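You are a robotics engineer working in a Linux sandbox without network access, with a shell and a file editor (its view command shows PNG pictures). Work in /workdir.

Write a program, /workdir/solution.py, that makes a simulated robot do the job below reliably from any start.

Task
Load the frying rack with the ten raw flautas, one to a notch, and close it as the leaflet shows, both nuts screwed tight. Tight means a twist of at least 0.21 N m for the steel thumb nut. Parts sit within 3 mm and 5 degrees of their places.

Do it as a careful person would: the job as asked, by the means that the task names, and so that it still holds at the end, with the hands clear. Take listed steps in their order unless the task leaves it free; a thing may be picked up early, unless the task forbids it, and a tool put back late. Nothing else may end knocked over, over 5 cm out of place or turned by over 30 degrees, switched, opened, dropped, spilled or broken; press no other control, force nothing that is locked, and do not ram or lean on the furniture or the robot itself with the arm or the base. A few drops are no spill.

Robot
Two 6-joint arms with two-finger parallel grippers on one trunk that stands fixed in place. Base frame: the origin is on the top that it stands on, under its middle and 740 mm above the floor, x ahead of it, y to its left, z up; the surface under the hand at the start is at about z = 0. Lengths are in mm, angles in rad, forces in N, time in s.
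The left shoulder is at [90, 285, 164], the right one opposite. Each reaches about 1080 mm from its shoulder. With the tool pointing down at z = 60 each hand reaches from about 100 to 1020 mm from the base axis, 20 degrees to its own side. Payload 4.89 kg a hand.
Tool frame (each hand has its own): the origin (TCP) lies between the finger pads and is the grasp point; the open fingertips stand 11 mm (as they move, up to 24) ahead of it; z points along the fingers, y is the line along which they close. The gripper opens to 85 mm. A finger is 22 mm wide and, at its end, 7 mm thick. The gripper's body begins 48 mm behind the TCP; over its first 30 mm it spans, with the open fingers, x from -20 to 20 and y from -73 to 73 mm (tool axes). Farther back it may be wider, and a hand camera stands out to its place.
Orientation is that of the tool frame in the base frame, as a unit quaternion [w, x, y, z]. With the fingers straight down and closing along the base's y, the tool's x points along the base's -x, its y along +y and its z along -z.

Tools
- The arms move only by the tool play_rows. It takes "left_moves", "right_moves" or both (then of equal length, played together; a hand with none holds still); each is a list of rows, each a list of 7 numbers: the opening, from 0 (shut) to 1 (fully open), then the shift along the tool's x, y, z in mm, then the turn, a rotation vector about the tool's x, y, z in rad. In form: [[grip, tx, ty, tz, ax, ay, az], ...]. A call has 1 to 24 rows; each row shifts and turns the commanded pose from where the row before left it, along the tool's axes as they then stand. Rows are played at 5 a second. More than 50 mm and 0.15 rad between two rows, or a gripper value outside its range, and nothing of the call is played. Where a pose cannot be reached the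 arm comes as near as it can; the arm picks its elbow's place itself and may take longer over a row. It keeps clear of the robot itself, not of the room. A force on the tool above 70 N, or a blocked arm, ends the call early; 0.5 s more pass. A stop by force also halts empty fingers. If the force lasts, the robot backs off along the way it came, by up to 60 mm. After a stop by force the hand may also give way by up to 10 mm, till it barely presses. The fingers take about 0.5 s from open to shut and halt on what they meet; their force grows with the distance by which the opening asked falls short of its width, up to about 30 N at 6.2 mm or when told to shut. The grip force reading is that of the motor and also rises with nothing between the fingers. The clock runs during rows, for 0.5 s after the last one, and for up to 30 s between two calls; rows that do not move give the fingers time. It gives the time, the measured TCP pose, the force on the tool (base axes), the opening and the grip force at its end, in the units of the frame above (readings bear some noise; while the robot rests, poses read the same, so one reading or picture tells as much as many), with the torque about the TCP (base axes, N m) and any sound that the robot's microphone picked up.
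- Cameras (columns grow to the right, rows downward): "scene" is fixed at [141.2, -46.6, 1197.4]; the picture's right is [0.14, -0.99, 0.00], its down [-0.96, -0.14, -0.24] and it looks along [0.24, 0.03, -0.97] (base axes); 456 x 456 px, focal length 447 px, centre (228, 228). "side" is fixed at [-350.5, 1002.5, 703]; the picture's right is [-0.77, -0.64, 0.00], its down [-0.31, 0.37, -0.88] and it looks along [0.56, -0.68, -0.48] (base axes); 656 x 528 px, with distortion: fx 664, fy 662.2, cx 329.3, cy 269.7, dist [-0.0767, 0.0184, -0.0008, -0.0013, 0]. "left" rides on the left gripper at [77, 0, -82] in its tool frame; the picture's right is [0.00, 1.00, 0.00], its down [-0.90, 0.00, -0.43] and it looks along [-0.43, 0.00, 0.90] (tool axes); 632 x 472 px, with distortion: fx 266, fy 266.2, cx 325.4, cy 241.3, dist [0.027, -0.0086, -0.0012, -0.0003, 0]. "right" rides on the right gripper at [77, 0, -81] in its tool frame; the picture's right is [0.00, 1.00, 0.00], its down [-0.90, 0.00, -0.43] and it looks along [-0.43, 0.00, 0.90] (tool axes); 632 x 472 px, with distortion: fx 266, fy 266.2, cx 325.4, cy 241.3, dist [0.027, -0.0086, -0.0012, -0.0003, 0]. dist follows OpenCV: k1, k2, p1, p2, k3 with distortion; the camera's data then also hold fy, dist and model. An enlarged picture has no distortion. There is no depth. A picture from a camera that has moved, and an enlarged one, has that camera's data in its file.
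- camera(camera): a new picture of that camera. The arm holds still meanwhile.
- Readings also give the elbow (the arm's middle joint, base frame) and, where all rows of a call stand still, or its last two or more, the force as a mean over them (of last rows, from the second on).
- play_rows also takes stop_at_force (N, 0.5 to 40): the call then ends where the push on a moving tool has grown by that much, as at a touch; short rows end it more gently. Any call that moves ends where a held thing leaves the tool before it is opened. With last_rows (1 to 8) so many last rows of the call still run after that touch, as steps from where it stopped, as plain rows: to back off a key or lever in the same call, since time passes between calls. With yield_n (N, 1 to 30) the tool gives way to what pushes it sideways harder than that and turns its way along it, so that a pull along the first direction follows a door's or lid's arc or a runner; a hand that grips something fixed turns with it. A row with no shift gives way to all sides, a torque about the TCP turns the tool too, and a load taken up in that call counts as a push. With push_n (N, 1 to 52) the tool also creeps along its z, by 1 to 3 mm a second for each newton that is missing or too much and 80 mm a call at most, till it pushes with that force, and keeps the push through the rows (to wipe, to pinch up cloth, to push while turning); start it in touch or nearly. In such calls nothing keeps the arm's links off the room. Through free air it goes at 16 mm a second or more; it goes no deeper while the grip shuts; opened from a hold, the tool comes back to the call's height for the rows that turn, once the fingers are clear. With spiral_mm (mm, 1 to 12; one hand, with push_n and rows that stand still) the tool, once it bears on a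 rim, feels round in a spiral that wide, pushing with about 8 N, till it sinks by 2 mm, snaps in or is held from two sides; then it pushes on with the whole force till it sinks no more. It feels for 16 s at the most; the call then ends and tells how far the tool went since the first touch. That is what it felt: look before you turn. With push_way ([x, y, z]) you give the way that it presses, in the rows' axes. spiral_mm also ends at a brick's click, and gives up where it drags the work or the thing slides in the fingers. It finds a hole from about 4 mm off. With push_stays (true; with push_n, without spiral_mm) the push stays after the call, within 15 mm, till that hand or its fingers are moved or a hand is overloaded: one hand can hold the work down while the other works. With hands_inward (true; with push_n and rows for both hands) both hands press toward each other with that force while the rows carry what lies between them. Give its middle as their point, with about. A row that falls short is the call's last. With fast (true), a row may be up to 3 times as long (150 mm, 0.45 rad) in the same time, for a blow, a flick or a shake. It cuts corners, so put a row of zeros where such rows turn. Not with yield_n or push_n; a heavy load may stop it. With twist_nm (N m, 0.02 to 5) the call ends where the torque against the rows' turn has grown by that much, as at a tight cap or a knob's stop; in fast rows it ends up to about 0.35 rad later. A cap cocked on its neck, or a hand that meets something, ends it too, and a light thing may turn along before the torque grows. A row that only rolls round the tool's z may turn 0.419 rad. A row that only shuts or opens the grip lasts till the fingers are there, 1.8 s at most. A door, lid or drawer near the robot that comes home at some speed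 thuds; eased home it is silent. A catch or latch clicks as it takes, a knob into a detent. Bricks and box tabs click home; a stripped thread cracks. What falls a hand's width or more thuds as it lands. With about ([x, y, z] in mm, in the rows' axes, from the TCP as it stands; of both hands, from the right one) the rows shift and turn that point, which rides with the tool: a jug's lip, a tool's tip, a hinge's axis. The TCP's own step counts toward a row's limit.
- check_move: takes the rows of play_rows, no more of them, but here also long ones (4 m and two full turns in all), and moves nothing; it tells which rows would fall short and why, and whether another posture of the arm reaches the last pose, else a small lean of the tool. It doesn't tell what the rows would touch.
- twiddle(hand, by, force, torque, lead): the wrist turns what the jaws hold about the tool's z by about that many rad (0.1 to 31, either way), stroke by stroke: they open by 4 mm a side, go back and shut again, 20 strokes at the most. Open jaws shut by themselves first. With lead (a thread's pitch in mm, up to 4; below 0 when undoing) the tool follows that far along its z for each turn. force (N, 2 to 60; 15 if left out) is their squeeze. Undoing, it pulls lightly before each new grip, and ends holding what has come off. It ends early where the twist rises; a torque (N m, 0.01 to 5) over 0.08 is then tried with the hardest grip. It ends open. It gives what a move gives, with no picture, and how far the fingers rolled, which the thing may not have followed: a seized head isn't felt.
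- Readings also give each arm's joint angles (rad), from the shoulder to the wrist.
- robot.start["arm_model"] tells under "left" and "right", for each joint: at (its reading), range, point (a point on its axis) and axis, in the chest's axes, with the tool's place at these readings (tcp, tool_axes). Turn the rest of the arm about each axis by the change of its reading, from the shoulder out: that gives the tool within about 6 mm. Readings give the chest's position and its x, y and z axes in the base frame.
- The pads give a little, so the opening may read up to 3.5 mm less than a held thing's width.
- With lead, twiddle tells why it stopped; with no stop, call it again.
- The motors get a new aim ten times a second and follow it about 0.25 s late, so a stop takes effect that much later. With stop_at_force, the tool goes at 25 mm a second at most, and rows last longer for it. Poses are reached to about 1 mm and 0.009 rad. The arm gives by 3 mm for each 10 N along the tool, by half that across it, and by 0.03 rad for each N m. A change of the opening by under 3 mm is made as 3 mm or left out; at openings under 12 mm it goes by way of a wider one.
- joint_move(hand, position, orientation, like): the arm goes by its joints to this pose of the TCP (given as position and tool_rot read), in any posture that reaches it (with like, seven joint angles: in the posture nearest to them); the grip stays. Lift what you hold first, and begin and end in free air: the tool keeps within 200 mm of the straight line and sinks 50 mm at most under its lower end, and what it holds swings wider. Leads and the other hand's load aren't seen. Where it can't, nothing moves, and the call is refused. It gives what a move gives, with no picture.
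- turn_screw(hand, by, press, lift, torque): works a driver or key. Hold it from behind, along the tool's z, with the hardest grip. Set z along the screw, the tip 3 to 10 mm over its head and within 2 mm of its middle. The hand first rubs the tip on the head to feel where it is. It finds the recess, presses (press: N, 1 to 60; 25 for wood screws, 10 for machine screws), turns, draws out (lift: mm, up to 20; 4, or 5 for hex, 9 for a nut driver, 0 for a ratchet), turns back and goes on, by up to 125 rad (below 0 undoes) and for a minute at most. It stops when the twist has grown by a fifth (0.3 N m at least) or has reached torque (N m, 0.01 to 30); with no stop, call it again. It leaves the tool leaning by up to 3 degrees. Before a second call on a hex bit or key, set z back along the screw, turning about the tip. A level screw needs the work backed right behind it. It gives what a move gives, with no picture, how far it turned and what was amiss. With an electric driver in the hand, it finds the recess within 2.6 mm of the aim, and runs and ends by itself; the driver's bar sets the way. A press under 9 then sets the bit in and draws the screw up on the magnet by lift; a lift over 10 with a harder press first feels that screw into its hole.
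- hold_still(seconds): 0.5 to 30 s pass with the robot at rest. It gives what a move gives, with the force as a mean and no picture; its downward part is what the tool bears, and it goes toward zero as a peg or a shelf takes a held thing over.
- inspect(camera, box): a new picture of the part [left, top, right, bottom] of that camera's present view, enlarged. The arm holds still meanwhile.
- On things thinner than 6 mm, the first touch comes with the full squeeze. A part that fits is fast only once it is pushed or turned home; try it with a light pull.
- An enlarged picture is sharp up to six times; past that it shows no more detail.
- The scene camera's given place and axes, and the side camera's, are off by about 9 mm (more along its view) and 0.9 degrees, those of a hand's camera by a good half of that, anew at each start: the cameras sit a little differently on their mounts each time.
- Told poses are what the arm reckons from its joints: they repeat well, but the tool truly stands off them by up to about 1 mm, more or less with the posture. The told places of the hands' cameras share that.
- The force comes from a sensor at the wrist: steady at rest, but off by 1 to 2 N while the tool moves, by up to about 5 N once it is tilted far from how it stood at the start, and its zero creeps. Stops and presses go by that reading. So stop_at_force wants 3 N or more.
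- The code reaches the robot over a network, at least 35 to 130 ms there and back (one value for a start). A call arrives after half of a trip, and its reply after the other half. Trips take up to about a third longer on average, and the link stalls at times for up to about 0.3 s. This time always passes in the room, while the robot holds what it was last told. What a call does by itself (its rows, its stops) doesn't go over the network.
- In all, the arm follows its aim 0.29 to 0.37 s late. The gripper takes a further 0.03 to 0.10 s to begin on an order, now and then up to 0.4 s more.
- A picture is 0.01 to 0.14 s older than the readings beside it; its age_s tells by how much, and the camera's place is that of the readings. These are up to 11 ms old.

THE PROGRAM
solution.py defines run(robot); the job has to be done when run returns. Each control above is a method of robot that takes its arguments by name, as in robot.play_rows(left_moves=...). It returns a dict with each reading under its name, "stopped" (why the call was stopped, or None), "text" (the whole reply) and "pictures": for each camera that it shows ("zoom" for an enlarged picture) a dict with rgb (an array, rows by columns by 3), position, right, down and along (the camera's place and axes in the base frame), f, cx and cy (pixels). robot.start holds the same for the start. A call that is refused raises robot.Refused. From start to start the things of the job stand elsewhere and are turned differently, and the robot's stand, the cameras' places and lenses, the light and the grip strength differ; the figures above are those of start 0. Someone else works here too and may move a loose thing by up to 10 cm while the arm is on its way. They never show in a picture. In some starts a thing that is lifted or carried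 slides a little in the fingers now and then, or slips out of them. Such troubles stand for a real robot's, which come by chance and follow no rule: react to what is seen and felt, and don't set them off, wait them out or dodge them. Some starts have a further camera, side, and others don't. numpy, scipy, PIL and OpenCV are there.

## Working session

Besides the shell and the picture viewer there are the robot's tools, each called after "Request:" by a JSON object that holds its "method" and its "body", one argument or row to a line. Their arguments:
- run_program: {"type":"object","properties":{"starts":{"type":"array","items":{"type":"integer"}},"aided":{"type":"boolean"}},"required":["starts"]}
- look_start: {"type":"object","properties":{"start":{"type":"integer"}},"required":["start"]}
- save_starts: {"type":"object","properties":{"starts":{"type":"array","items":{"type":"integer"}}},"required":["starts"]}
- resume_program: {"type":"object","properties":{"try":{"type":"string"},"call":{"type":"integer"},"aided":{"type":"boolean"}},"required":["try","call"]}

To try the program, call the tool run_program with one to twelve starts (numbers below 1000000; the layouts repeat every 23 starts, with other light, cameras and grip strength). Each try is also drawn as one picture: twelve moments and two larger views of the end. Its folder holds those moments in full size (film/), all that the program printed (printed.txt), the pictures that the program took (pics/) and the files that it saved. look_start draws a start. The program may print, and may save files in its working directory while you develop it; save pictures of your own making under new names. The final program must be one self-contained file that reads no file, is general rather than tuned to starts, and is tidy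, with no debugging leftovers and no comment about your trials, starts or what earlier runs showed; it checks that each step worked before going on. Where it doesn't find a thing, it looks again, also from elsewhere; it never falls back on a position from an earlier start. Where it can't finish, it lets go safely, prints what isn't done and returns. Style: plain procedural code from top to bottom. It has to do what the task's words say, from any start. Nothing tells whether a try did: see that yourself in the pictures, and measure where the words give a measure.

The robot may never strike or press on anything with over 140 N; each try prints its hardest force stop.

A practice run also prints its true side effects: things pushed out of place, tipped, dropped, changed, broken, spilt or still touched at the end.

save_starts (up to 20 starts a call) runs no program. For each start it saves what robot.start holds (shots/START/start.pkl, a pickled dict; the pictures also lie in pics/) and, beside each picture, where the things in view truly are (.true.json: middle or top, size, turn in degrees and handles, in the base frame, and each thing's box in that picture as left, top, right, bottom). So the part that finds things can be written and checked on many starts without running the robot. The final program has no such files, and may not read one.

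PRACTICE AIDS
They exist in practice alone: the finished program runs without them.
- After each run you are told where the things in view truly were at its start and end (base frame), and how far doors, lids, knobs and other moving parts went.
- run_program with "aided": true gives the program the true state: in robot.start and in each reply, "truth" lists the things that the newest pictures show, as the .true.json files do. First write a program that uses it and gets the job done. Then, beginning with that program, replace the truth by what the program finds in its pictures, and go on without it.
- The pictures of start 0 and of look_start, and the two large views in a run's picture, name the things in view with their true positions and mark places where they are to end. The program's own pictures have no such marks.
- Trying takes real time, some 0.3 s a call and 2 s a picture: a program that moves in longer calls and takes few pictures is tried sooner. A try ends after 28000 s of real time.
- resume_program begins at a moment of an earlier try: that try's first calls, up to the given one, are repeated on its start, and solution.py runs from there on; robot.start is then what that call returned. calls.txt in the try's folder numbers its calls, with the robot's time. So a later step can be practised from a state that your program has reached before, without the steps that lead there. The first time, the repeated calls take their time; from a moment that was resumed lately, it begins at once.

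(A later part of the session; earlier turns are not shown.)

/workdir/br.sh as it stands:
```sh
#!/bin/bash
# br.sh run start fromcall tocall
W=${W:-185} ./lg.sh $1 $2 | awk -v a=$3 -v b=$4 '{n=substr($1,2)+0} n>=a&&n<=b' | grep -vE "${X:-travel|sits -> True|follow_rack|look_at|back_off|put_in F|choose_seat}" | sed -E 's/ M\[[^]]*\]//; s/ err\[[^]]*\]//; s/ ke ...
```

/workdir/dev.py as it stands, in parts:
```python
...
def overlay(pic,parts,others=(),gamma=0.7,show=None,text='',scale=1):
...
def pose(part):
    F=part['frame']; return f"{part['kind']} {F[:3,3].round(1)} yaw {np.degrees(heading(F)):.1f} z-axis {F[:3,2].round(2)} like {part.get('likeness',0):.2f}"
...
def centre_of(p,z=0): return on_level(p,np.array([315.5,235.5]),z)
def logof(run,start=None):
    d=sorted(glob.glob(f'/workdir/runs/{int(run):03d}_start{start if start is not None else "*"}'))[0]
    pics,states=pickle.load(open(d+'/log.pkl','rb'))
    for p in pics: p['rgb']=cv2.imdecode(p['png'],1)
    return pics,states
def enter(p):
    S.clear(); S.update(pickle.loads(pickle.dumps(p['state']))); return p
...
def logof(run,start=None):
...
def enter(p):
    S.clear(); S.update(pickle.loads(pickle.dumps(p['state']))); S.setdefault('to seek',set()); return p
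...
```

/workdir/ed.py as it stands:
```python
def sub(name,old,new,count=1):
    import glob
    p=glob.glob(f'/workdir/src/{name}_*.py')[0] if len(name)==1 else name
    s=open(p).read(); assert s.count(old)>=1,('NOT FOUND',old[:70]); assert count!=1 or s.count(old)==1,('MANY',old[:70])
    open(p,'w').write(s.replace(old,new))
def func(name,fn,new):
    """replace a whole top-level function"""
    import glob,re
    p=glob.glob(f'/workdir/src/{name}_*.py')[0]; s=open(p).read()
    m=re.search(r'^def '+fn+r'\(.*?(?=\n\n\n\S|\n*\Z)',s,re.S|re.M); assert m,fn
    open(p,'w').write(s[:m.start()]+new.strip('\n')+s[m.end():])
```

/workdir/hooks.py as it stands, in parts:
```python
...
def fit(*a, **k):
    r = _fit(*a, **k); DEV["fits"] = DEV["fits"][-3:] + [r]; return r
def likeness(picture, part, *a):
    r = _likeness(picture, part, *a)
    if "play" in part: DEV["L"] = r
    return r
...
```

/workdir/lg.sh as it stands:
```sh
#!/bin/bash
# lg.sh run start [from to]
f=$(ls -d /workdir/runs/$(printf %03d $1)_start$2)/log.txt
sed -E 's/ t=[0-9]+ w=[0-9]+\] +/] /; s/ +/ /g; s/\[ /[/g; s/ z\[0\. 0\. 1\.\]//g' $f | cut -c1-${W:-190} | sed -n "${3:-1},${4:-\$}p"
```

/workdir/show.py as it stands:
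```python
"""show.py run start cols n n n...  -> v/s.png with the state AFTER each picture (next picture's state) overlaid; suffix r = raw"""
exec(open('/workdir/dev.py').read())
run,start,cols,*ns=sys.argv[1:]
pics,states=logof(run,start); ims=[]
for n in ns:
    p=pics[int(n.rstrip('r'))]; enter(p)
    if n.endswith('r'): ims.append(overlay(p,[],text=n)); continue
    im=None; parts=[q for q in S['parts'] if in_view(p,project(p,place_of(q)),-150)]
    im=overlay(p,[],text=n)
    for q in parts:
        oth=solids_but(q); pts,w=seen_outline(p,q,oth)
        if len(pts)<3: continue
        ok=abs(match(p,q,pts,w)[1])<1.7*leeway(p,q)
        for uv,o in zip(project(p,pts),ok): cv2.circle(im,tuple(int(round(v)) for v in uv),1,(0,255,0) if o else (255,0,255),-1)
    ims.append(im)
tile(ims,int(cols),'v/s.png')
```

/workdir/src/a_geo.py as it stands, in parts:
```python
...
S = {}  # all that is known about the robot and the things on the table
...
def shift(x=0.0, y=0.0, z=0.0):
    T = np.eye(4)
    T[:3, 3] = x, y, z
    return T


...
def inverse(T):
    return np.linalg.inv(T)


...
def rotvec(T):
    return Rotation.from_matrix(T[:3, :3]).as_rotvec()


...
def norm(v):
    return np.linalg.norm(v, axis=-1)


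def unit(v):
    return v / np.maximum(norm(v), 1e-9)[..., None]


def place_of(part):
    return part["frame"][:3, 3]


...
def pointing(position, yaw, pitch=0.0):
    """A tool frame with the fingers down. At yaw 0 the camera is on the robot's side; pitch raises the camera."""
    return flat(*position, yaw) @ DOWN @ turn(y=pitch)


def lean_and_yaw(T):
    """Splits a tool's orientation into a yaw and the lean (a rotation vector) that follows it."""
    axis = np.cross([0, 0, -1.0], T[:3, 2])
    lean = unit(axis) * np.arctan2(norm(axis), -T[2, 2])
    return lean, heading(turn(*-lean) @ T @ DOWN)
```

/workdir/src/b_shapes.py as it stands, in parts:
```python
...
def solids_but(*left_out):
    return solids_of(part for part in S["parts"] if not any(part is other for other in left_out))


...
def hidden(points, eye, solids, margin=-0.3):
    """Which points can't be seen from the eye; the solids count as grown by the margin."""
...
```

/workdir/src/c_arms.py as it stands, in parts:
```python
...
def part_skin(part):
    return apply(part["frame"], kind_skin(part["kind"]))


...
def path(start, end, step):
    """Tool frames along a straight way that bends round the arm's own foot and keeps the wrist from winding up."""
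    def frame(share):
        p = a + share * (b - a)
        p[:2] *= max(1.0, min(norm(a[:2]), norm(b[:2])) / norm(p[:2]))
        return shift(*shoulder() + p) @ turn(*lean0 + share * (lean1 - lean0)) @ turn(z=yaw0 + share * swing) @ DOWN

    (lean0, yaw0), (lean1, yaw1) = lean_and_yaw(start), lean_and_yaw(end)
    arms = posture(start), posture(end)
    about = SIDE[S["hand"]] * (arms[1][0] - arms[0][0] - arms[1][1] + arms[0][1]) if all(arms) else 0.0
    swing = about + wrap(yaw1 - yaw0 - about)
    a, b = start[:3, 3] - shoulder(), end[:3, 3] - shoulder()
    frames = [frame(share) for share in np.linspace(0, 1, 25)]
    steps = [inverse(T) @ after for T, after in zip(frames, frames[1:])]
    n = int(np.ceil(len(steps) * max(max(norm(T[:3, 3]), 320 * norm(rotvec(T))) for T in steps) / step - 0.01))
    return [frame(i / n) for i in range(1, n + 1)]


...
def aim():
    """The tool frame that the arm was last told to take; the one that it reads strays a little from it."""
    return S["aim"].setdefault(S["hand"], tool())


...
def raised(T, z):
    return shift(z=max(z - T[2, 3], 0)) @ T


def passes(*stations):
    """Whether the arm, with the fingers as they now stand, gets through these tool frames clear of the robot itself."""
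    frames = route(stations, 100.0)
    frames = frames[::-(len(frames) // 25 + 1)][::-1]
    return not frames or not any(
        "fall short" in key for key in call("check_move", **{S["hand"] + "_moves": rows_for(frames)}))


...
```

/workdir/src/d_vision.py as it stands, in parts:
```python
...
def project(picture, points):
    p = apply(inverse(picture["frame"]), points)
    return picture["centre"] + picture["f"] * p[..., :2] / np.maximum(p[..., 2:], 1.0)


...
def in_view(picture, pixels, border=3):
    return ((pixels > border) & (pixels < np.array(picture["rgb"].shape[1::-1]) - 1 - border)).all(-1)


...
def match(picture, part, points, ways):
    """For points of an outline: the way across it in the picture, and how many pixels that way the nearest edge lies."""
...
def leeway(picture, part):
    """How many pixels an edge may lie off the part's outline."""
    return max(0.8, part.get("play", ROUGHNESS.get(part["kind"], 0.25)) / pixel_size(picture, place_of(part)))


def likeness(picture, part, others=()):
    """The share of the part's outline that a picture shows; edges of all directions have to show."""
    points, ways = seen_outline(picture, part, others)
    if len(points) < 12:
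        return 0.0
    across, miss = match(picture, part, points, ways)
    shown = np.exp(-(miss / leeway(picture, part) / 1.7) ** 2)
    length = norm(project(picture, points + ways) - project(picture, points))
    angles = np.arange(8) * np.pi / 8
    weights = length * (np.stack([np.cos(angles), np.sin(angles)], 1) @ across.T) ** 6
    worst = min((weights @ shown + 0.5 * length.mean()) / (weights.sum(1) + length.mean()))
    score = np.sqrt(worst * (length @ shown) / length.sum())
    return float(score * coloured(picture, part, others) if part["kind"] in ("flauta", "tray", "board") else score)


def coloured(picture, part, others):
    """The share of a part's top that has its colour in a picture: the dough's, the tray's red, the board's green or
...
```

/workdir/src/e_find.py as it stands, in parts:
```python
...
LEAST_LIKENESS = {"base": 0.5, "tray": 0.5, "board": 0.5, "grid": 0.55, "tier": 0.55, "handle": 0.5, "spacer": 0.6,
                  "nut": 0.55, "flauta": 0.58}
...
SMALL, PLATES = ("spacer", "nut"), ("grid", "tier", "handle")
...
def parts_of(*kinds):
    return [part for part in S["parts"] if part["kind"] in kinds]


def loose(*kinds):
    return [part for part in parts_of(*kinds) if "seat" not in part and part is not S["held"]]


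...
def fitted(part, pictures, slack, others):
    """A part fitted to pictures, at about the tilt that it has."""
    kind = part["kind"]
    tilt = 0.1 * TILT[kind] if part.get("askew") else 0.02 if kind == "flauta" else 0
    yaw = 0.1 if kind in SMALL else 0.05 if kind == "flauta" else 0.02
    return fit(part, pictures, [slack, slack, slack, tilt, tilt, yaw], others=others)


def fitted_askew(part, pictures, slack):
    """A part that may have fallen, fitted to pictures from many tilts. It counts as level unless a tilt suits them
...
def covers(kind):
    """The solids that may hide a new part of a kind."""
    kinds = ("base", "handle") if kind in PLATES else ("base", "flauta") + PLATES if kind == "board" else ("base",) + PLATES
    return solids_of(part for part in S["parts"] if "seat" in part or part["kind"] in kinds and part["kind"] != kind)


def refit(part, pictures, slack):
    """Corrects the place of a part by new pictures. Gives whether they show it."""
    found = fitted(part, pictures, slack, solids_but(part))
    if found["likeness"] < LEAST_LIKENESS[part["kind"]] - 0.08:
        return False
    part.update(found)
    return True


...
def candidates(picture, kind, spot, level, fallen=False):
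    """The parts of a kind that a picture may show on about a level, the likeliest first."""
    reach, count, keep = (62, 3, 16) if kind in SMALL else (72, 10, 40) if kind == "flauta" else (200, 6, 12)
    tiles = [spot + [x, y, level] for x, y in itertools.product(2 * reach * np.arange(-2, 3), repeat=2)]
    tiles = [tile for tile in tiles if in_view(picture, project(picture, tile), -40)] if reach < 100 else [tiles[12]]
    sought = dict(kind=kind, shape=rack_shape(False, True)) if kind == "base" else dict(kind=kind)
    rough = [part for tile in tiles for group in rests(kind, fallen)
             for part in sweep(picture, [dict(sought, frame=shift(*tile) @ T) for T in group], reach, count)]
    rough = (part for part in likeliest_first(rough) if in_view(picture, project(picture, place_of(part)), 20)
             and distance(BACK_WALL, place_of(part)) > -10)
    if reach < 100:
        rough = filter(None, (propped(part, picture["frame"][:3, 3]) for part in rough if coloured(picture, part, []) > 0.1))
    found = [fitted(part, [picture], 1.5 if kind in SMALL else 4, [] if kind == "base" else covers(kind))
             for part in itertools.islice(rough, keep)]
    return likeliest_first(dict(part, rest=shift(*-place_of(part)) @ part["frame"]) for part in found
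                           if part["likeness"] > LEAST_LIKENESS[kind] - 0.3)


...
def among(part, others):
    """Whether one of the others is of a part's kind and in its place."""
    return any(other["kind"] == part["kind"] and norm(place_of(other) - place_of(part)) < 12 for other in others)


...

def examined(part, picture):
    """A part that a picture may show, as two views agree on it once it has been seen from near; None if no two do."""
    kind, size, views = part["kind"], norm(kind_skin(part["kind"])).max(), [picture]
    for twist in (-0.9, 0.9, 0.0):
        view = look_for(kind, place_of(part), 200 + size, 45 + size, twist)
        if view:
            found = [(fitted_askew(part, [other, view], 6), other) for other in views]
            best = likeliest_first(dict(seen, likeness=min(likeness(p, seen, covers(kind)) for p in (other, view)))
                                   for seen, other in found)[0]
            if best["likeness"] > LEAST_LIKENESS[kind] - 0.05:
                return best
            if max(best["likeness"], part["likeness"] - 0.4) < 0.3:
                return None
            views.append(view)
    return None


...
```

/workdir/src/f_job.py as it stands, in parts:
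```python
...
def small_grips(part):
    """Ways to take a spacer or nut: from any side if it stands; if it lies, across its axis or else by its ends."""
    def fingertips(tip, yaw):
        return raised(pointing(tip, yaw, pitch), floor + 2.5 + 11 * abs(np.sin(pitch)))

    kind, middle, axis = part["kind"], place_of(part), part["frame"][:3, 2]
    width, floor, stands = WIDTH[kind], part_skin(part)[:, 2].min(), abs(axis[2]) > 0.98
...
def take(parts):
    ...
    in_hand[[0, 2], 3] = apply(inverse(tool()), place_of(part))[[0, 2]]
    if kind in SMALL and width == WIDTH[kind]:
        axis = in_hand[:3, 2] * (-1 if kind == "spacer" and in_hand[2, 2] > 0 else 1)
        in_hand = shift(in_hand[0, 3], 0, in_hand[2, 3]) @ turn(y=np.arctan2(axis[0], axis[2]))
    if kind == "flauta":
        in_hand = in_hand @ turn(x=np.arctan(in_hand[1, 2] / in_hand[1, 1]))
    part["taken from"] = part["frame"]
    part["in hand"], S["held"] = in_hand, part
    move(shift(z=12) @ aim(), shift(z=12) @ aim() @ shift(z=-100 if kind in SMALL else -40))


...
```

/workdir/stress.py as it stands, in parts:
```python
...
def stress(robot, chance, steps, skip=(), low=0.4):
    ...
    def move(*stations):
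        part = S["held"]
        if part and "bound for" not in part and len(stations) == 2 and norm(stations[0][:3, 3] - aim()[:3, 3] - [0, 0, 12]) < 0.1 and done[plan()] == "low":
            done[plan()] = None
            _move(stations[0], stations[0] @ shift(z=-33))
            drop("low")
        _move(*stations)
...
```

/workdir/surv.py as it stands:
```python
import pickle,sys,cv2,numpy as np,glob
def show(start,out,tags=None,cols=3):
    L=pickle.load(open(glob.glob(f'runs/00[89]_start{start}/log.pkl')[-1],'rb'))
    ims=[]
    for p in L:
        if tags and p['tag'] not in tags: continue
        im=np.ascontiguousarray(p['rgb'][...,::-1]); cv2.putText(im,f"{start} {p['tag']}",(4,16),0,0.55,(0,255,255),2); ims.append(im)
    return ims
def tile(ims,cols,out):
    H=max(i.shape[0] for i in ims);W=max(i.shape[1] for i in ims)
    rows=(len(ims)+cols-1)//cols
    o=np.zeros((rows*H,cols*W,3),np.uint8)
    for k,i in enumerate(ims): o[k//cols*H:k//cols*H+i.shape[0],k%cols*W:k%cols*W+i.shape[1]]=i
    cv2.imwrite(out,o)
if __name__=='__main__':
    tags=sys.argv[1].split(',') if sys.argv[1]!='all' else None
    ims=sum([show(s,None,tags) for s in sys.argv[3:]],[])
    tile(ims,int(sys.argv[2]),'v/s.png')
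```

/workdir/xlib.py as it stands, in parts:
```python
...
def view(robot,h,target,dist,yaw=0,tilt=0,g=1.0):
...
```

```bash
cd /workdir; cat > /tmp/t10.py <<'EOF'
exec(open('/workdir/dev.py').read())
import os
out=[]
for d in sorted(glob.glob('/tmp/cache/*')):
    run,start=d.split('/')[-1].split('_start')
    if int(run)<24: continue
    pics,states=logof(run,start)
    vals=[]
    for n in range(0,min(len(pics),45)):
        p=enter(pics[n])
        if n+1>=len(pics): break
        nxt=pics[n+1]['state']
        if len([q for q in nxt['parts'] if q['kind'] in SMALL])<=len(parts_of(*SMALL)): continue
        S.update(nxt)
        for q in loose(*SMALL):
            if in_view(p,project(p,place_of(q)),20) and not hidden(place_of(q)[None],p['frame'][:3,3],p['hands']).any() and q['likeness']>0.6:
                vals.append((round(coloured(p,q,[]),2),q['kind'][0],round(abs(q['frame'][2,2]),1),n))
    print(d[11:],sorted(vals)[:4])
EOF
python3 /tmp/t10.py
```

```text
024_start106 [(np.float64(0.93), 's', np.float64(1.0), 10), (np.float64(0.98), 's', np.float64(1.0), 9), (np.float64(1.0), 'n', np.float64(1.0), 9), (np.float64(1.0), 's', np.float64(0.0), 13)]
024_start127 [(np.float64(0.9), 's', np.float64(1.0), 23), (np.float64(1.0), 'n', np.float64(1.0), 9), (np.float64(1.0), 's', np.float64(1.0), 10), (np.float64(1.0), 's', np.float64(1.0), 13)]
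024_start128 [(np.float64(0.89), 's', np.float64(1.0), 10), (np.float64(0.93), 's', np.float64(1.0), 10), (np.float64(1.0), 'n', np.float64(0.0), 11), (np.float64(1.0), 'n', np.float64(0.0), 17)]
024_start98 [(np.float64(0.95), 's', np.float64(1.0), 15), (np.float64(0.96), 'n', np.float64(1.0), 10), (np.float64(1.0), 's', np.float64(1.0), 9), (np.float64(1.0), 's', np.float64(1.0), 11)]
025_start144 [(np.float64(0.89), 'n', np.float64(1.0), 10), (np.float64(0.91), 's', np.float64(1.0), 14), (np.float64(0.91), 's', np.float64(1.0), 14), (np.float64(1.0), 's', np.float64(1.0), 9)]
025_start150 [(np.float64(1.0), 'n', np.float64(0.0), 11), (np.float64(1.0), 's', np.float64(1.0), 10), (np.float64(1.0), 's', np.float64(1.0), 13), (np.float64(1.0), 's', np.float64(1.0), 13)]
025_start151 [(np.float64(0.91), 's', np.float64(1.0), 10), (np.float64(1.0), 'n', np.float64(0.0), 12), (np.float64(1.0), 's', np.float64(1.0), 9), (np.float64(1.0), 's', np.float64(1.0), 9)]
025_start152 [(np.float64(0.64), 'n', np.float64(0.0), 11), (np.float64(0.91), 'n', np.float64(1.0), 10), (np.float64(0.91), 's', np.float64(1.0), 11), (np.float64(0.93), 's', np.float64(1.0), 10)]
026_start139 [(np.float64(0.82), 'n', np.float64(1.0), 11), (np.float64(0.89), 'n', np.float64(1.0), 10), (np.float64(0.96), 's', np.float64(1.0), 17), (np.float64(0.99), 'n', np.float64(1.0), 11)]
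026_start141 [(np.float64(0.95), 'n', np.float64(1.0), 9), (np.float64(1.0), 'n', np.float64(1.0), 9), (np.float64(1.0), 's', np.float64(1.0), 9), (np.float64(1.0), 's', np.float64(1.0), 9)]
026_start147 [(np.float64(0.96), 'n', np.float64(1.0), 14), (np.float64(0.99), 'n', np.float64(1.0), 14), (np.float64(1.0), 'n', np.float64(1.0), 9), (np.float64(1.0), 'n', np.float64(1.0), 10)]
026_start154 [(np.float64(0.91), 's', np.float64(1.0), 10), (np.float64(0.95), 's', np.float64(1.0), 9), (np.float64(0.97), 'n', np.float64(1.0), 10), (np.float64(1.0), 's', np.float64(1.0), 13)]
027_start160 []
027_start163 []
028_start164 [(np.float64(0.92), 'n', np.float64(1.0), 10), (np.float64(0.95), 's', np.float64(1.0), 13), (np.float64(1.0), 'n', np.float64(1.0), 10), (np.float64(1.0), 's', np.float64(1.0), 10)]
028_start165 [(np.float64(0.99), 'n', np.float64(1.0), 9), (np.float64(1.0), 'n', np.float64(1.0), 9), (np.float64(1.0), 's', np.float64(0.0), 10), (np.float64(1.0), 's', np.float64(1.0), 9)]
028_start166 [(np.float64(0.7), 's', np.float64(1.0), 14), (np.float64(0.95), 'n', np.float64(1.0), 10), (np.float64(0.95), 's', np.float64(1.0), 14), (np.float64(1.0), 'n', np.float64(1.0), 10)]
028_start167 [(np.float64(0.75), 's', np.float64(1.0), 15), (np.float64(0.88), 'n', np.float64(1.0), 10), (np.float64(0.89), 'n', np.float64(1.0), 10), (np.float64(0.91), 's', np.float64(1.0), 15)]
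032_start173 [(np.float64(0.83), 'n', np.float64(0.1), 10), (np.float64(1.0), 'n', np.float64(1.0), 9), (np.float64(1.0), 's', np.float64(1.0), 9), (np.float64(1.0), 's', np.float64(1.0), 9)]
032_start175 [(np.float64(0.82), 'n', np.float64(1.0), 9), (np.float64(0.9), 'n', np.float64(1.0), 14), (np.float64(1.0), 'n', np.float64(0.0), 11), (np.float64(1.0), 's', np.float64(0.0), 16)]
032_start177 [(np.float64(0.99), 'n', np.float64(1.0), 9), (np.float64(1.0), 'n', np.float64(1.0), 9), (np.float64(1.0), 's', np.float64(1.0), 9), (np.float64(1.0), 's', np.float64(1.0), 9)]
032_start190 [(np.float64(0.93), 's', np.float64(1.0), 13), (np.float64(0.97), 'n', np.float64(1.0), 10), (np.float64(1.0), 'n', np.float64(1.0), 10), (np.float64(1.0), 's', np.float64(1.0), 10)]
```

```bash
cd /workdir; cp -r src src_old6; python3 - <<'EOF'
import sys; sys.path.insert(0,'/workdir')
from ed import *
sub('c','frames = frames[::-(len(frames) // 25 + 1)][::-1]','frames = frames[::-(len(frames) // 24 + 1)][::-1]')
sub('c','''    (lean0, yaw0), (lean1, yaw1) = lean_and_yaw(start), lean_and_yaw(end)
''','''    def longest_step(n):
        frames = [frame(i / n) for i in range(n + 1)]
        steps = [inverse(T) @ after for T, after in zip(frames, frames[1:])]
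        return max(max(norm(T[:3, 3]), 320 * norm(rotvec(T))) for T in steps)

    (lean0, yaw0), (lean1, yaw1) = lean_and_yaw(start), lean_and_yaw(end)
''')
sub('c','''    frames = [frame(share) for share in np.linspace(0, 1, 25)]
    steps = [inverse(T) @ after for T, after in zip(frames, frames[1:])]
    n = int(np.ceil(len(steps) * max(max(norm(T[:3, 3]), 320 * norm(rotvec(T))) for T in steps) / step - 0.01))
''','''    n = int(np.ceil(24 * longest_step(24) / step - 0.01))
    while 24 < n < 1000 and longest_step(n) > 1.05 * step:
        n += n // 4
''')
sub('d','''    across, miss = match(picture, part, points, ways)
    shown = np.exp(-(miss / leeway(picture, part) / 1.7) ** 2)
    length''','''    across, miss = match(picture, part, points, ways)
    allowed = np.full(len(points), leeway(picture, part))
    if part["kind"] in SMALL:  # their polished sides mirror what is behind them, and so may seem narrower
        inward = miss * ((project(picture, place_of(part)) - project(picture, points)) * across).sum(1) > 0
        allowed[inward & (abs(ways @ part["frame"][:3, 2]) > 0.99)] = leeway(picture, dict(part, play=1.5))
    shown = np.exp(-(miss / allowed / 1.7) ** 2)
    length''')
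sub('f','''    move(shift(z=12) @ aim(), shift(z=12) @ aim() @ shift(z=-100 if kind in SMALL else -40))''','''    lifted = shift(z=0 if kind in SMALL else 12) @ aim()
    move(lifted, lifted @ shift(z=-100 if kind in SMALL else -40))''')
EOF
sed -i 's/ and norm(stations\[0\]\[:3, 3\] - aim()\[:3, 3\] - \[0, 0, 12\]) < 0.1 and/ and sys._getframe(1).f_code.co_name == "take" and/; s/_move(stations\[0\], stations\[0\] @ shift(z=-33))/_move(stations[0], stations[0] @ shift(z=-40))/; 1a import sys' stress.py
cat > /tmp/t11.py <<'EOF'
exec(open('/workdir/dev.py').read())
import re,collections
rng=np.random.default_rng(1); res=collections.defaultdict(list)
for d in ['025_start151','025_start152','028_start165','032_start177','032_start173','032_start175']:
    run,start=d.split('_start'); pics,states=logof(run,start)
    for m in re.finditer(r'refit -> True \[pic(\d+), pic(\d+)\] (\w+)\[([^\]]*)\]',open(f'/workdir/runs/{d}/log.txt').read()):
        a,b,kind,pos=int(m[1]),int(m[2]),m[3],np.array(m[4].split(),float)
        if kind=='flauta' and rng.random()>0.2: continue
        pa=pics[a]; pb=enter(pics[b])
        part=min(parts_of(kind),key=lambda q:norm(place_of(q)-pos))
        for k in range(3):
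            ang=rng.uniform(0,6.28); r=rng.uniform(14,45)
            q=dict(part,frame=shift(r*np.cos(ang),r*np.sin(ang))@part['frame'])
            oth=solids_but(part)
            f1=fitted(q,[pa],4,oth); f2=fitted(f1,[pa,pb],1.5,oth)
            if norm(place_of(f2)-place_of(part))>3: res[kind].append((f1['likeness'],f2['likeness'],r))
for k,v in res.items():
    v=np.array(v); print(k,len(v),'first',np.percentile(v[:,0],[50,90,100]),'both',np.percentile(v[:,1],[50,90,97,100]))
EOF
time python3 /tmp/t11.py
```

```text
flauta 29 first [0.02 0.41 0.54] both [0.02 0.4  0.46 0.51]
spacer 70 first [0.1  0.18 0.23] both [0.07 0.15 0.18 0.21]
tier 23 first [0.25 0.37 0.46] both [0.23 0.32 0.4  0.44]
grid 19 first [0.34 0.48 0.56] both [0.28 0.48 0.51 0.52]
handle 23 first [0.29 0.44 0.62] both [0.14 0.33 0.43 0.56]
nut 42 first [0.11 0.24 0.3 ] both [0.08 0.16 0.18 0.3 ]
real	1m26.489s
user	1m23.225s
sys	0m0.272s
```

```bash
cd /workdir; python3 - <<'EOF'
import sys; sys.path.insert(0,'/workdir')
from ed import *
sub('e','''    if found["likeness"] < LEAST_LIKENESS[part["kind"]] - 0.08:''','''    if found["likeness"] < LEAST_LIKENESS[part["kind"]] - (0.2 if part["kind"] in SMALL else 0.08):''')
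sub('e','for part in rough if coloured(picture, part, []) > 0.1))','for part in rough if coloured(picture, part, []) > 0.4))')
sub('e','reach, count, keep = (62, 3, 16) if kind in SMALL','reach, count, keep = (62, 5, 16) if kind in SMALL')
sub('e','''def examined(part, picture):''','''def sighted_again(part, picture, view):
    """What a new view shows on the line of sight to a spacer or nut in a picture, put where the two lines meet."""
    first, second = picture["frame"][:3, 3], view["frame"][:3, 3]
    for other in candidates(view, part["kind"], place_of(part) * [1, 1, 0], max(place_of(part)[2] - 14, 0)):
        rays = np.column_stack([unit(place_of(other) - second), unit(first - place_of(part))])
        step = np.linalg.lstsq(np.vstack([rays, 0.03 * np.eye(2)]), [*place_of(part) - place_of(other), 0, 0], rcond=None)[0]
        if norm(place_of(other) + rays @ step - place_of(part)) < 15:
            yield dict(other, frame=shift(*rays[:, 0] * step[0]) @ other["frame"])


def examined(part, picture):''')
sub('e','''            found = [(fitted_askew(part, [other, view], 6), other) for other in views]
''','''            guesses = [part, *itertools.islice(sighted_again(part, picture, view), 2 if kind in SMALL else 0)]
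            found = [(fitted_askew(guess, [other, view], 6), other) for guess in guesses for other in views]
''')
EOF
X="travel|sits -> True|follow_rack|back_off|put_in F|choose_seat" W=260 ./br.sh 32 173 460 530 | head -40; X="travel|sits -> True|follow_rack|back_off|put_in F|choose_seat" W=260 ./br.sh 32 177 560 644 | head -60
```

```text
[463] DROP nut[215.8 164.2 156.8] yaw-1.9 z[0.01 -0. 1. ] L0.88 share 0.95
[464] set_opening -> 35 None at [216.3 164.1 177.5] F[-0.1 -0.6 -0.3] w35.3 g0.0
[465] set_opening -> 0.0 None at [216.3 164.1 177.5] F[0.1 -0.4 -0.3] w0.0 g16.1
[466] put_in raised Setback the nut left the fingers
[466] forget nut[215.8 164.1 156.7] yaw-1.9 z[0.01 -0. 1. ] L0.88
[468] ==== FILL nut [-122. 0. 108.5]
[472] look_at -> pic79 [215.84 164.11 0. ]
[472] candidates -> nut 0: [235. 80. 13.]0.42 [227. 292. 14.]0.41 [228. 302. 14.]0.28
[472] look_at -> None [235.41 79.44 14.83]
[472] look_at -> None [235.41 79.44 14.83]
[472] look_at -> None [235.41 79.44 14.83]
[472] candidates -> nut 70: [230. 79. 13.]0.33 [70. 325. 15.]0.30 [228. 301. 15.]0.27
[478] look_at -> pic80 [90. 49.11 0. ]
[478] candidates -> nut 0: [101. 72. 14.]0.38 [11. 176. 14.]0.37 [227. 72. 13.]0.36 [47. -11. 14.]0.29 [47. -11. 14.]0.28 [219. 86. 14.]0.26
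[482] look_at -> None [11.06 169.4 14.56]
[485] look_at -> None [11.06 169.4 14.56]
[488] look_at -> None [11.06 169.4 14.56]
[492] look_at -> pic81 [107.53 72. 15.04]
[493] look_at -> None [107.53 72. 15.04]
[498] look_at -> pic82 [107.53 72. 15.04]
[498] note nut[107.5 72. 15. ] yaw-118.9 z[-0.99 0.01 0.12] L0.51 -> False ['nut[99.5 70. -2.7] yaw-95.8 z[-1. -0. 0.02] L0.37', 'nut[99.8 70.9 8. ] yaw105.4 z[-1. 0. 0.07] L0.14']
[498] candidates -> nut 70: [11. 176. 14.]0.37 [234. 77. 14.]0.32 [46. -11. 13.]0.29 [24. -3. 14.]0.25
[504] look_at -> pic83 [90. 279.11 0. ]
[504] candidates -> nut 0: [93. 267. 13.]0.42 [-93. 221. 13.]0.41 [241. 388. 16.]0.35 [105. 466. 15.]0.25
[508] look_at -> pic84 [-92.18 219.92 14.82]
[508] note nut[-92.2 219.9 14.8] yaw-172.9 z[-0.08 -0.99 0.09] L0.49 -> False ['nut[-91.9 220.1 15.7] yaw-18.0 z[-0.09 -0.99 0.1 ] L0.02', 'nut[-103.6 214.9 16.5] yaw26.4 z[0.01 -0.98 -0.21] L0.13']
[508] candidates -> nut 70: [242. 388. 16.]0.32 [237. 333. 14.]0.26
[513] look_at -> pic85 [215.84 164.11 0. ]
[513] candidates -> nut 0: [313. 181. 50.]0.45 [222. 143. 64.]0.42 [337. 237. 14.]0.41 [97. 176. 13.]0.39 [234. 304. 13.]0.29 [206. 283. 15.]0.29
[517] look_at -> pic86 [313.21 181.89 49.82]
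[517] note nut[313.2 181.9 49.8] yaw98.7 z[0.29 0.92 0.25] L0.64 -> False ['nut[314.6 188.6 60. ] yaw2.8 z[0.31 0.93 0.18] L0.08', 'nut[312.9 181.7 48.9] yaw7.3 z[0.3 0.94 0.14] L0.09']
[521] look_at -> pic87 [217.97 146.5 64.95]
[521] note nut[218. 146.5 65. ] yaw-29.5 z[-0.32 -0.94 0.09] L0.61 -> False ['nut[216.7 147. 59.6] yaw-26.0 z[-0.34 -0.94 0.05] L0.15', 'nut[212.1 150. 64.3] yaw25.3 z[-0.22 -0.94 -0.27] L0.16']
[521] candidates -> nut 70: [100. 183. 15.]0.39 [340. 183. 21.]0.33 [206. 283. 14.]0.26 [314. 175. 33.]0.26
[521] look_at -> None [313.47 182.83 33.64]
[525] look_at -> pic88 [313.47 182.83 33.64]
[525] note nut[313.5 182.8 33.6] yaw16.2 z[0.28 0.94 0.2 ] L0.45 -> False ['nut[316.6 175.5 36.4] yaw27.5 z[0.15 0.95 0.28] L0.11', 'nut[316.1 174.4 30.6] yaw49.7 z[0.09 0.89 0.45] L0.14']
[529] look_at -> pic89 [215.84 -65.89 0. ]
[529] candidates -> nut 0: [331. 80. 25.]0.29
[529] candidates -> nut 70: [332. 82. 21.]0.31
[563] look_at -> pic102 [210.26 -410.8 0. ]
[563] candidates -> nut 0: [164. -405. 6.]0.62 [166. -404. 13.]0.55 [164. -405. 14.]0.32 [188. -474. 14.]0.30 [94. -477. 13.]0.28 [90. -474. 13.]0.26 [122. -403. 14.]0.25
[567] look_at -> pic103 [164.16 -405.44 6.09]
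[571] look_at -> pic104 [164.16 -405.44 6.09]
[571] note nut[164.2 -405.4 6.1] yaw-0.0 z[-0. -0. -1.] L0.62 -> True ['nut[164.4 -405.5 5.9] yaw0.0 z[-0.01 -0.01 -1. ] L0.38', 'nut[164.4 -405.5 5.9] yaw0.0 z[-0.01 -0.01 -1. ] L0.38']
[572] set_opening -> 42 None at [213.7 -334.8 104.4] F[1.1 -0.1 0.4] w42.4 g0.1
[576] choose_grip -> right [nut[164.6 -405.2 7.1] yaw0.0 z[0. -0. -1.] L0.61, T[182.2 -409.9 26.7] yaw-0.26 lean[0.23 0.87], 27]
[579] refit -> True [pic105] nut[164.5 -405.5 6.1] yaw0.0 z[0. -0. -1.] L0.83
[580] feel -> False at [215.7 -419.8 54. ] F[4.7 -0.1 -1.1] w42.4 g0.1
[581] refit -> True [pic105, pic106] nut[164.8 -405.6 6.6] yaw0.1 z[0. -0. -1.] L0.81
[583] feel -> False at [182.9 -410.5 26.8] F[4.5 0.1 -1.4] w42.4 g0.0
[584] set_opening -> 0 None at [182.9 -410.5 26.8] F[3.7 -0.2 -1.6] w0.0 g25.2
[585] set_opening -> 42.0 None at [182.9 -410.5 26.8] F[3.9 0. -1.3] w42.0 g0.0
[587] ==== FILL nut [-122. 0. 108.5]
[588] choose_grip -> right [nut[164.8 -405.6 6.6] yaw0.1 z[0. -0. -1.] L0.81, T[174.9 -395.5 28.2] yaw-2.36 lean[-0.47 0.47], 27]
[591] refit -> True [pic107] nut[148.3 -400.7 6.4] yaw0.1 z[0. -0. -1.] L0.91
[592] feel -> False at [178.4 -370.5 64.1] F[2.9 0.2 0.2] w42.0 g0.1
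[593] refit -> True [pic107, pic108] nut[147.9 -401.1 6. ] yaw0.0 z[0. -0. -1.] L0.88
[595] feel raised Setback the arm can't get where it was sent
[597] ==== FILL nut [-122. 0. 108.5]
[601] choose_grip -> right [nut[147.9 -401.1 6. ] yaw0.0 z[0. -0. -1.] L0.88, T[165.5 -396.4 25.6] yaw0.26 lean[-0.23 0.87], 27]
[605] refit -> True [pic109] nut[148.4 -401.1 6.5] yaw0.0 z[0. -0. -1.] L0.88
[606] feel -> False at [199.9 -387.3 53.7] F[4.4 0.2 -1.1] w42.0 g0.1
[607] refit -> True [pic109, pic110] nut[148.5 -401. 6.6] yaw0.1 z[0. -0. -1.] L0.82
[609] feel -> False at [166.2 -396.2 25.8] F[4.5 0. -0.7] w42.0 g0.0
[610] set_opening -> 0 None at [166.2 -396.2 25.8] F[4.2 0.2 -0.7] w26.0 g35.1
[613] ==== FILL nut [-122. 0. 108.5]
[613] set_down
[614] look_in_hand -> True pic111 [-3.57 0.09 26.46] rot[-783. 0. 622.]
[620] feel -> False at [200.9 -4.4 39.5] F[0.1 -0.1 -0.2] w26.0 g34.3
[621] feel -> True at [201.1 -4.3 32.4] F[0.1 -0.2 0.4] w26.0 g34.9
[622] set_opening -> 36 None at [201.1 -4.3 32.3] F[0.1 -0.5 -0.1] w36.0 g0.1
[623] ==== FILL nut [-122. 0. 108.5]
[624] set_opening -> 42 None at [201.1 -48. 86.8] F[-0.1 0.1 -0.8] w42.0 g0.1
[625] choose_grip -> right [nut[200.9 15. 13.9] yaw-179.9 z[-0. 1. -0.] L0.82, T[200.9 6.3 29.9] yaw-1.57 lean[0.5 0. ], 27]
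[629] refit -> True [pic112] nut[199.3 15.2 12.8] yaw179.8 z[0. 1. -0.] L0.72
[630] feel -> False at [199.9 -15.3 67.9] F[-0.2 -0.2 -0.4] w42.0 g0.1
[631] refit -> True [pic112, pic113] nut[199.4 15.2 13. ] yaw179.9 z[0. 1. -0.] L0.72
[633] feel -> False at [199.9 6.4 29. ] F[0.2 -0.2 -0.3] w42.0 g0.0
[634] set_opening -> 0 None at [199.8 6.1 28.8] F[-0.1 -0.9 0.3] w25.6 g34.8
[635] set_down
[636] look_in_hand -> True pic114 [0.39 -0.07 18.17] rot[877. -0. 481.]
[641] feel -> False at [225.2 -0.1 35.1] F[0.2 -0.1 0.1] w25.6 g34.5
[642] feel -> True at [225.4 -0.3 28.8] F[0.2 -0.1 1.5] w25.6 g34.3
[643] set_opening -> 36 None at [225.4 -0.3 28.8] F[0.3 0.1 0.8] w36.0 g0.1
[644] ==== FILL nut [-122. 0. 108.5]
```

```bash
cd /workdir; python3 - <<'EOF'
import sys; sys.path.insert(0,'/workdir')
from ed import *
sub('f','''    def fingertips(tip, yaw):
        return raised(pointing(tip, yaw, pitch), floor + 2.5 + 11 * abs(np.sin(pitch)))
''','''    def fingertips(tip, yaw):
        T, lowest = pointing(tip, yaw, pitch), floor + 2.5 + 11 * abs(np.sin(pitch))
        return T @ shift(x=max(lowest - tip[2], 0) / T[2, 0]) if stands and pitch else raised(T, lowest)
''')
EOF
cat > /tmp/t12.py <<'EOF'
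exec(open('/workdir/dev.py').read())
def known(p):
    p['known']=[q for q in parts_of("base","flauta",*PLATES) if in_view(p,project(p,part_skin(q))).any()]; return p
def case(run,start,n,kind,where,views,level=0):
    global look_for
    pics,states=logof(run,start); p=known(enter(pics[n]))
    cs=candidates(p,kind,centre_of(p)*[1,1,0],level,True)
    print('cands',[(place_of(c).round(),round(c['likeness'],2)) for c in cs[:6]])
    c=min(cs,key=lambda q:norm(place_of(q)-where)); c=fitted_askew(c,[p],3); print(' from',pose(c))
    it=iter([known(pics[v]) for v in views])
    look_for=lambda *a: next(it,None)
    t=time.time(); r=examined(c,p); print(' ->',r and pose(r),'%.1fs'%(time.time()-t))
case(32,177,117,'nut',[235,-24,13],[118])
case(32,177,117,'nut',[223,-12,15],[119])
case(32,173,85,'nut',[222,143,64],[87])
case(32,173,85,'nut',[313,181,50],[86])
case(32,177,102,'nut',[166,-404,13],[103,104])
case(32,177,122,'nut',[94,59,13],[123,124])
EOF
python3 /tmp/t12.py; python3 show.py 32 173 3 79r 85r 87r
```

```text
cands [(array([236.,  -2.,  14.]), 0.44), (array([223.,  -7.,  14.]), 0.4), (array([341., -47.,  22.]), 0.38), (array([349.,  46.,  21.]), 0.36), (array([235., -17.,  14.]), 0.36), (array([227.,  -1.,  15.]), 0.33)]
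 from nut [235.2 -22.1  12.7] yaw 0.2 z-axis [1. 0. 0.] like 0.45
 -> None 1.9s
cands [(array([236.,  -2.,  14.]), 0.44), (array([223.,  -7.,  14.]), 0.4), (array([341., -47.,  22.]), 0.38), (array([349.,  46.,  21.]), 0.36), (array([235., -17.,  14.]), 0.36), (array([227.,  -1.,  15.]), 0.33)]
 from nut [225.4 -12.6  17. ] yaw -0.1 z-axis [0. 0. 1.] like 0.26
 -> nut [225.2  -9.5  15.5] yaw -3.4 z-axis [-0.01 -1.    0.02] like 0.74 3.5s
cands [(array([313., 181.,  50.]), 0.45), (array([221., 144.,  64.]), 0.42), (array([330., 174.,  61.]), 0.35), (array([206., 283.,  15.]), 0.31), (array([338., 176.,  88.]), 0.31), (array([234., 305.,  13.]), 0.3)]
 from nut [218.  146.5  64.9] yaw -29.5 z-axis [-0.32 -0.94  0.09] like 0.62
 -> None 4.3s
cands [(array([313., 181.,  50.]), 0.45), (array([221., 144.,  64.]), 0.42), (array([330., 174.,  61.]), 0.35), (array([206., 283.,  15.]), 0.31), (array([338., 176.,  88.]), 0.31), (array([234., 305.,  13.]), 0.3)]
 from nut [313.2 181.9  49.8] yaw 98.7 z-axis [0.29 0.92 0.25] like 0.65
 -> None 2.2s
cands [(array([ 164., -405.,    6.]), 0.63), (array([ 166., -404.,   13.]), 0.55), (array([ 160., -409.,   14.]), 0.4), (array([ 166., -404.,   14.]), 0.34), (array([  94., -477.,   13.]), 0.33), (array([ 122., -403.,   14.]), 0.26)]
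 from nut [ 165.8 -404.5   11.7] yaw 0.1 z-axis [0. 0. 1.] like 0.55
 -> nut [ 164.6 -405.2    7.2] yaw 0.0 z-axis [ 0. -0. -1.] like 0.62 9.8s
cands [(array([ -58., -155.,   14.]), 0.34), (array([ -58., -147.,   14.]), 0.34), (array([-30., -31.,  14.]), 0.29), (array([  1., -20.,  14.]), 0.29), (array([33.,  2., 14.]), 0.27), (array([  8., -32.,  15.]), 0.27)]
 from nut [33.2  2.2 13.6] yaw 0.0 z-axis [0. 0. 1.] like 0.27
 -> None 1.1s
```

View /workdir/v/s.png

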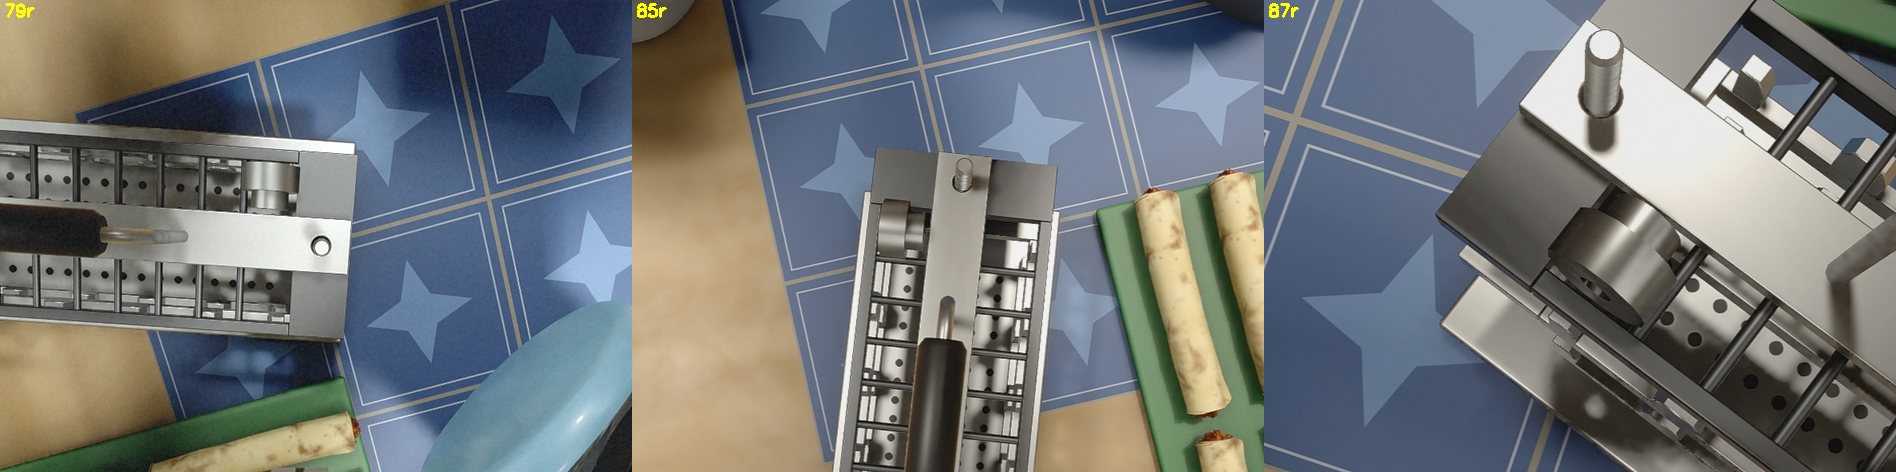

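```bash
cd /workdir; python3 - <<'EOF'
import sys; sys.path.insert(0,'/workdir')
from ed import *
func('e','sighted_again','''def second_thoughts(part, picture, view):
    """What a part in a picture may be, given a new view: it may lie nearer to the camera, and a spacer or nut may
    rest in another way."""
    kind, ray = part["kind"], unit(picture["frame"][:3, 3] - place_of(part))
    nearer = [dict(part, frame=shift(*ray * step) @ part["frame"]) for step in range(0, 100, 3)]
    best = max(nearer, key=lambda guess: likeness(view, dict(guess, play=2.0), covers(kind)))
    others = candidates(view, kind, place_of(part) * [1, 1, 0], max(place_of(part)[2] - 14, 0)) if kind in SMALL else []
    others = [other for other in others if norm(place_of(other) - place_of(part)) < 25]
    return [part] + ([] if among(best, [part]) else [best]) + others[:2]
''')
sub('e','''            guesses = [part, *itertools.islice(sighted_again(part, picture, view), 2 if kind in SMALL else 0)]
            found = [(fitted_askew(guess, [other, view], 6), other) for guess in guesses for other in views]
''','''            found = [(fitted_askew(guess, [other, view], 6), other)
                     for guess in second_thoughts(part, picture, view) for other in views]
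''')
EOF
python3 /tmp/t12.py
```

```text
cands [(array([236.,  -2.,  14.]), 0.44), (array([223.,  -7.,  14.]), 0.4), (array([341., -47.,  22.]), 0.38), (array([349.,  46.,  21.]), 0.36), (array([235., -17.,  14.]), 0.36), (array([227.,  -1.,  15.]), 0.33)]
 from nut [235.2 -22.1  12.7] yaw 0.2 z-axis [1. 0. 0.] like 0.45
 -> nut [225.2  -9.3  12.6] yaw -90.3 z-axis [-0.01 -1.    0.  ] like 0.66 4.0s
cands [(array([236.,  -2.,  14.]), 0.44), (array([223.,  -7.,  14.]), 0.4), (array([341., -47.,  22.]), 0.38), (array([349.,  46.,  21.]), 0.36), (array([235., -17.,  14.]), 0.36), (array([227.,  -1.,  15.]), 0.33)]
 from nut [225.4 -12.6  17. ] yaw -0.1 z-axis [0. 0. 1.] like 0.26
 -> nut [225.1  -9.5  15.2] yaw -3.4 z-axis [-0.01 -1.    0.02] like 0.74 3.8s
cands [(array([313., 181.,  50.]), 0.45), (array([221., 144.,  64.]), 0.42), (array([330., 174.,  61.]), 0.35), (array([206., 283.,  15.]), 0.31), (array([338., 176.,  88.]), 0.31), (array([234., 305.,  13.]), 0.3)]
 from nut [218.  146.5  64.9] yaw -29.5 z-axis [-0.32 -0.94  0.09] like 0.62
 -> None 3.7s
cands [(array([313., 181.,  50.]), 0.45), (array([221., 144.,  64.]), 0.42), (array([330., 174.,  61.]), 0.35), (array([206., 283.,  15.]), 0.31), (array([338., 176.,  88.]), 0.31), (array([234., 305.,  13.]), 0.3)]
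 from nut [313.2 181.9  49.8] yaw 98.7 z-axis [0.29 0.92 0.25] like 0.65
 -> None 3.3s
cands [(array([ 164., -405.,    6.]), 0.63), (array([ 166., -404.,   13.]), 0.55), (array([ 160., -409.,   14.]), 0.4), (array([ 166., -404.,   14.]), 0.34), (array([  94., -477.,   13.]), 0.33), (array([ 122., -403.,   14.]), 0.26)]
 from nut [ 165.8 -404.5   11.7] yaw 0.1 z-axis [0. 0. 1.] like 0.55
 -> nut [ 164.6 -405.2    7.2] yaw 0.0 z-axis [ 0. -0. -1.] like 0.62 10.0s
cands [(array([ -58., -155.,   14.]), 0.34), (array([ -58., -147.,   14.]), 0.34), (array([-30., -31.,  14.]), 0.29), (array([  1., -20.,  14.]), 0.29), (array([33.,  2., 14.]), 0.27), (array([  8., -32.,  15.]), 0.27)]
 from nut [33.2  2.2 13.6] yaw 0.0 z-axis [0. 0. 1.] like 0.27
 -> None 1.2s
```

```bash
cd /workdir; cat > /tmp/t13.py <<'EOF'
exec(open('/workdir/dev.py').read())
def known(p):
    p['known']=[q for q in parts_of("base","flauta",*PLATES) if in_view(p,project(p,part_skin(q))).any()]; return p
pics,states=logof(32,173); p=known(enter(pics[85])); v=known(pics[87]); p0=known(pics[79])
cs=candidates(p,'nut',centre_of(p)*[1,1,0],0,True)
c=min(cs,key=lambda q:norm(place_of(q)-[222,143,64])); c=fitted_askew(c,[p],3)
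ray=unit(p['frame'][:3,3]-place_of(c)); best=None
for step in range(0,60,4):
    g=dict(c,frame=shift(*ray*step)@c['frame'])
    f=fit(g,[v],[2,2,2,.1,.1,.1],others=covers('nut'))
    print(step,place_of(g),'%.2f'%likeness(v,dict(g,play=2.0),covers('nut')),pose(f))
    if best is None or f['likeness']>best['likeness']: best=f
f=fit(best,[p,v,p0],[2,2,2,.1,.1,.1],others=covers('nut')); print(pose(f),[round(likeness(q,f,covers('nut')),2) for q in (p0,p,v)])
tile([overlay(q,[f],covers('nut'),show='nut') for q in (p0,p,v)],3,'v/s.png')
EOF
python3 /tmp/t13.py
```

```text
0 [217.95 146.49  64.89] 0.37 nut [218.5 146.   65.3] yaw 4.7 z-axis [-0.3  -0.93 -0.19] like 0.48
4 [219.04 146.42  68.74] 0.35 nut [218.6 145.1  69.5] yaw 4.7 z-axis [-0.3  -0.93 -0.19] like 0.52
8 [220.13 146.34  72.58] 0.25 nut [219.9 143.4  72. ] yaw -9.5 z-axis [-0.32 -0.94 -0.08] like 0.43
12 [221.22 146.26  76.43] 0.31 nut [222.7 142.5  76.2] yaw 2.1 z-axis [-0.33 -0.92 -0.19] like 0.47
16 [222.31 146.19  80.28] 0.32 nut [218.9 143.   78.1] yaw 5.9 z-axis [-0.29 -0.94 -0.2 ] like 0.55
20 [223.39 146.11  84.13] 0.23 nut [220.1 144.9  84.4] yaw -25.4 z-axis [-0.28 -0.96  0.07] like 0.25
24 [224.48 146.03  87.98] 0.21 nut [224.8 137.7  86.9] yaw -9.3 z-axis [-0.3  -0.95 -0.07] like 0.39
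28 [225.57 145.96  91.83] 0.22 nut [226.6 143.2  91.7] yaw -46.1 z-axis [-0.33 -0.91  0.23] like 0.16
32 [226.66 145.88  95.67] 0.14 nut [226.6 142.3  95.2] yaw -44.4 z-axis [-0.34 -0.92  0.21] like 0.16
36 [227.74 145.8   99.52] 0.15 nut [226.8 149.9 100.6] yaw -28.6 z-axis [-0.35 -0.93  0.07] like 0.16
40 [228.83 145.73 103.37] 0.15 nut [226.8 149.2 102.6] yaw -28.8 z-axis [-0.36 -0.93  0.06] like 0.16
44 [229.92 145.65 107.22] 0.17 nut [229.5 147.1 108.5] yaw -16.8 z-axis [-0.2  -0.98  0.04] like 0.11
48 [231.01 145.57 111.07] 0.13 nut [229.5 146.1 111.7] yaw -16.0 z-axis [-0.21 -0.98  0.03] like 0.13
52 [232.1  145.49 114.92] 0.09 nut [230.6 147.5 115.8] yaw -26.9 z-axis [-0.4  -0.92  0.03] like 0.12
56 [233.18 145.42 118.77] 0.16 nut [230.8 146.6 118.7] yaw -24.9 z-axis [-0.41 -0.91  0.01] like 0.12
nut [221.  141.5  80.8] yaw 22.0 z-axis [-0.25 -0.89 -0.37] like 0.15 [0.24, 0.15, 0.24]
```

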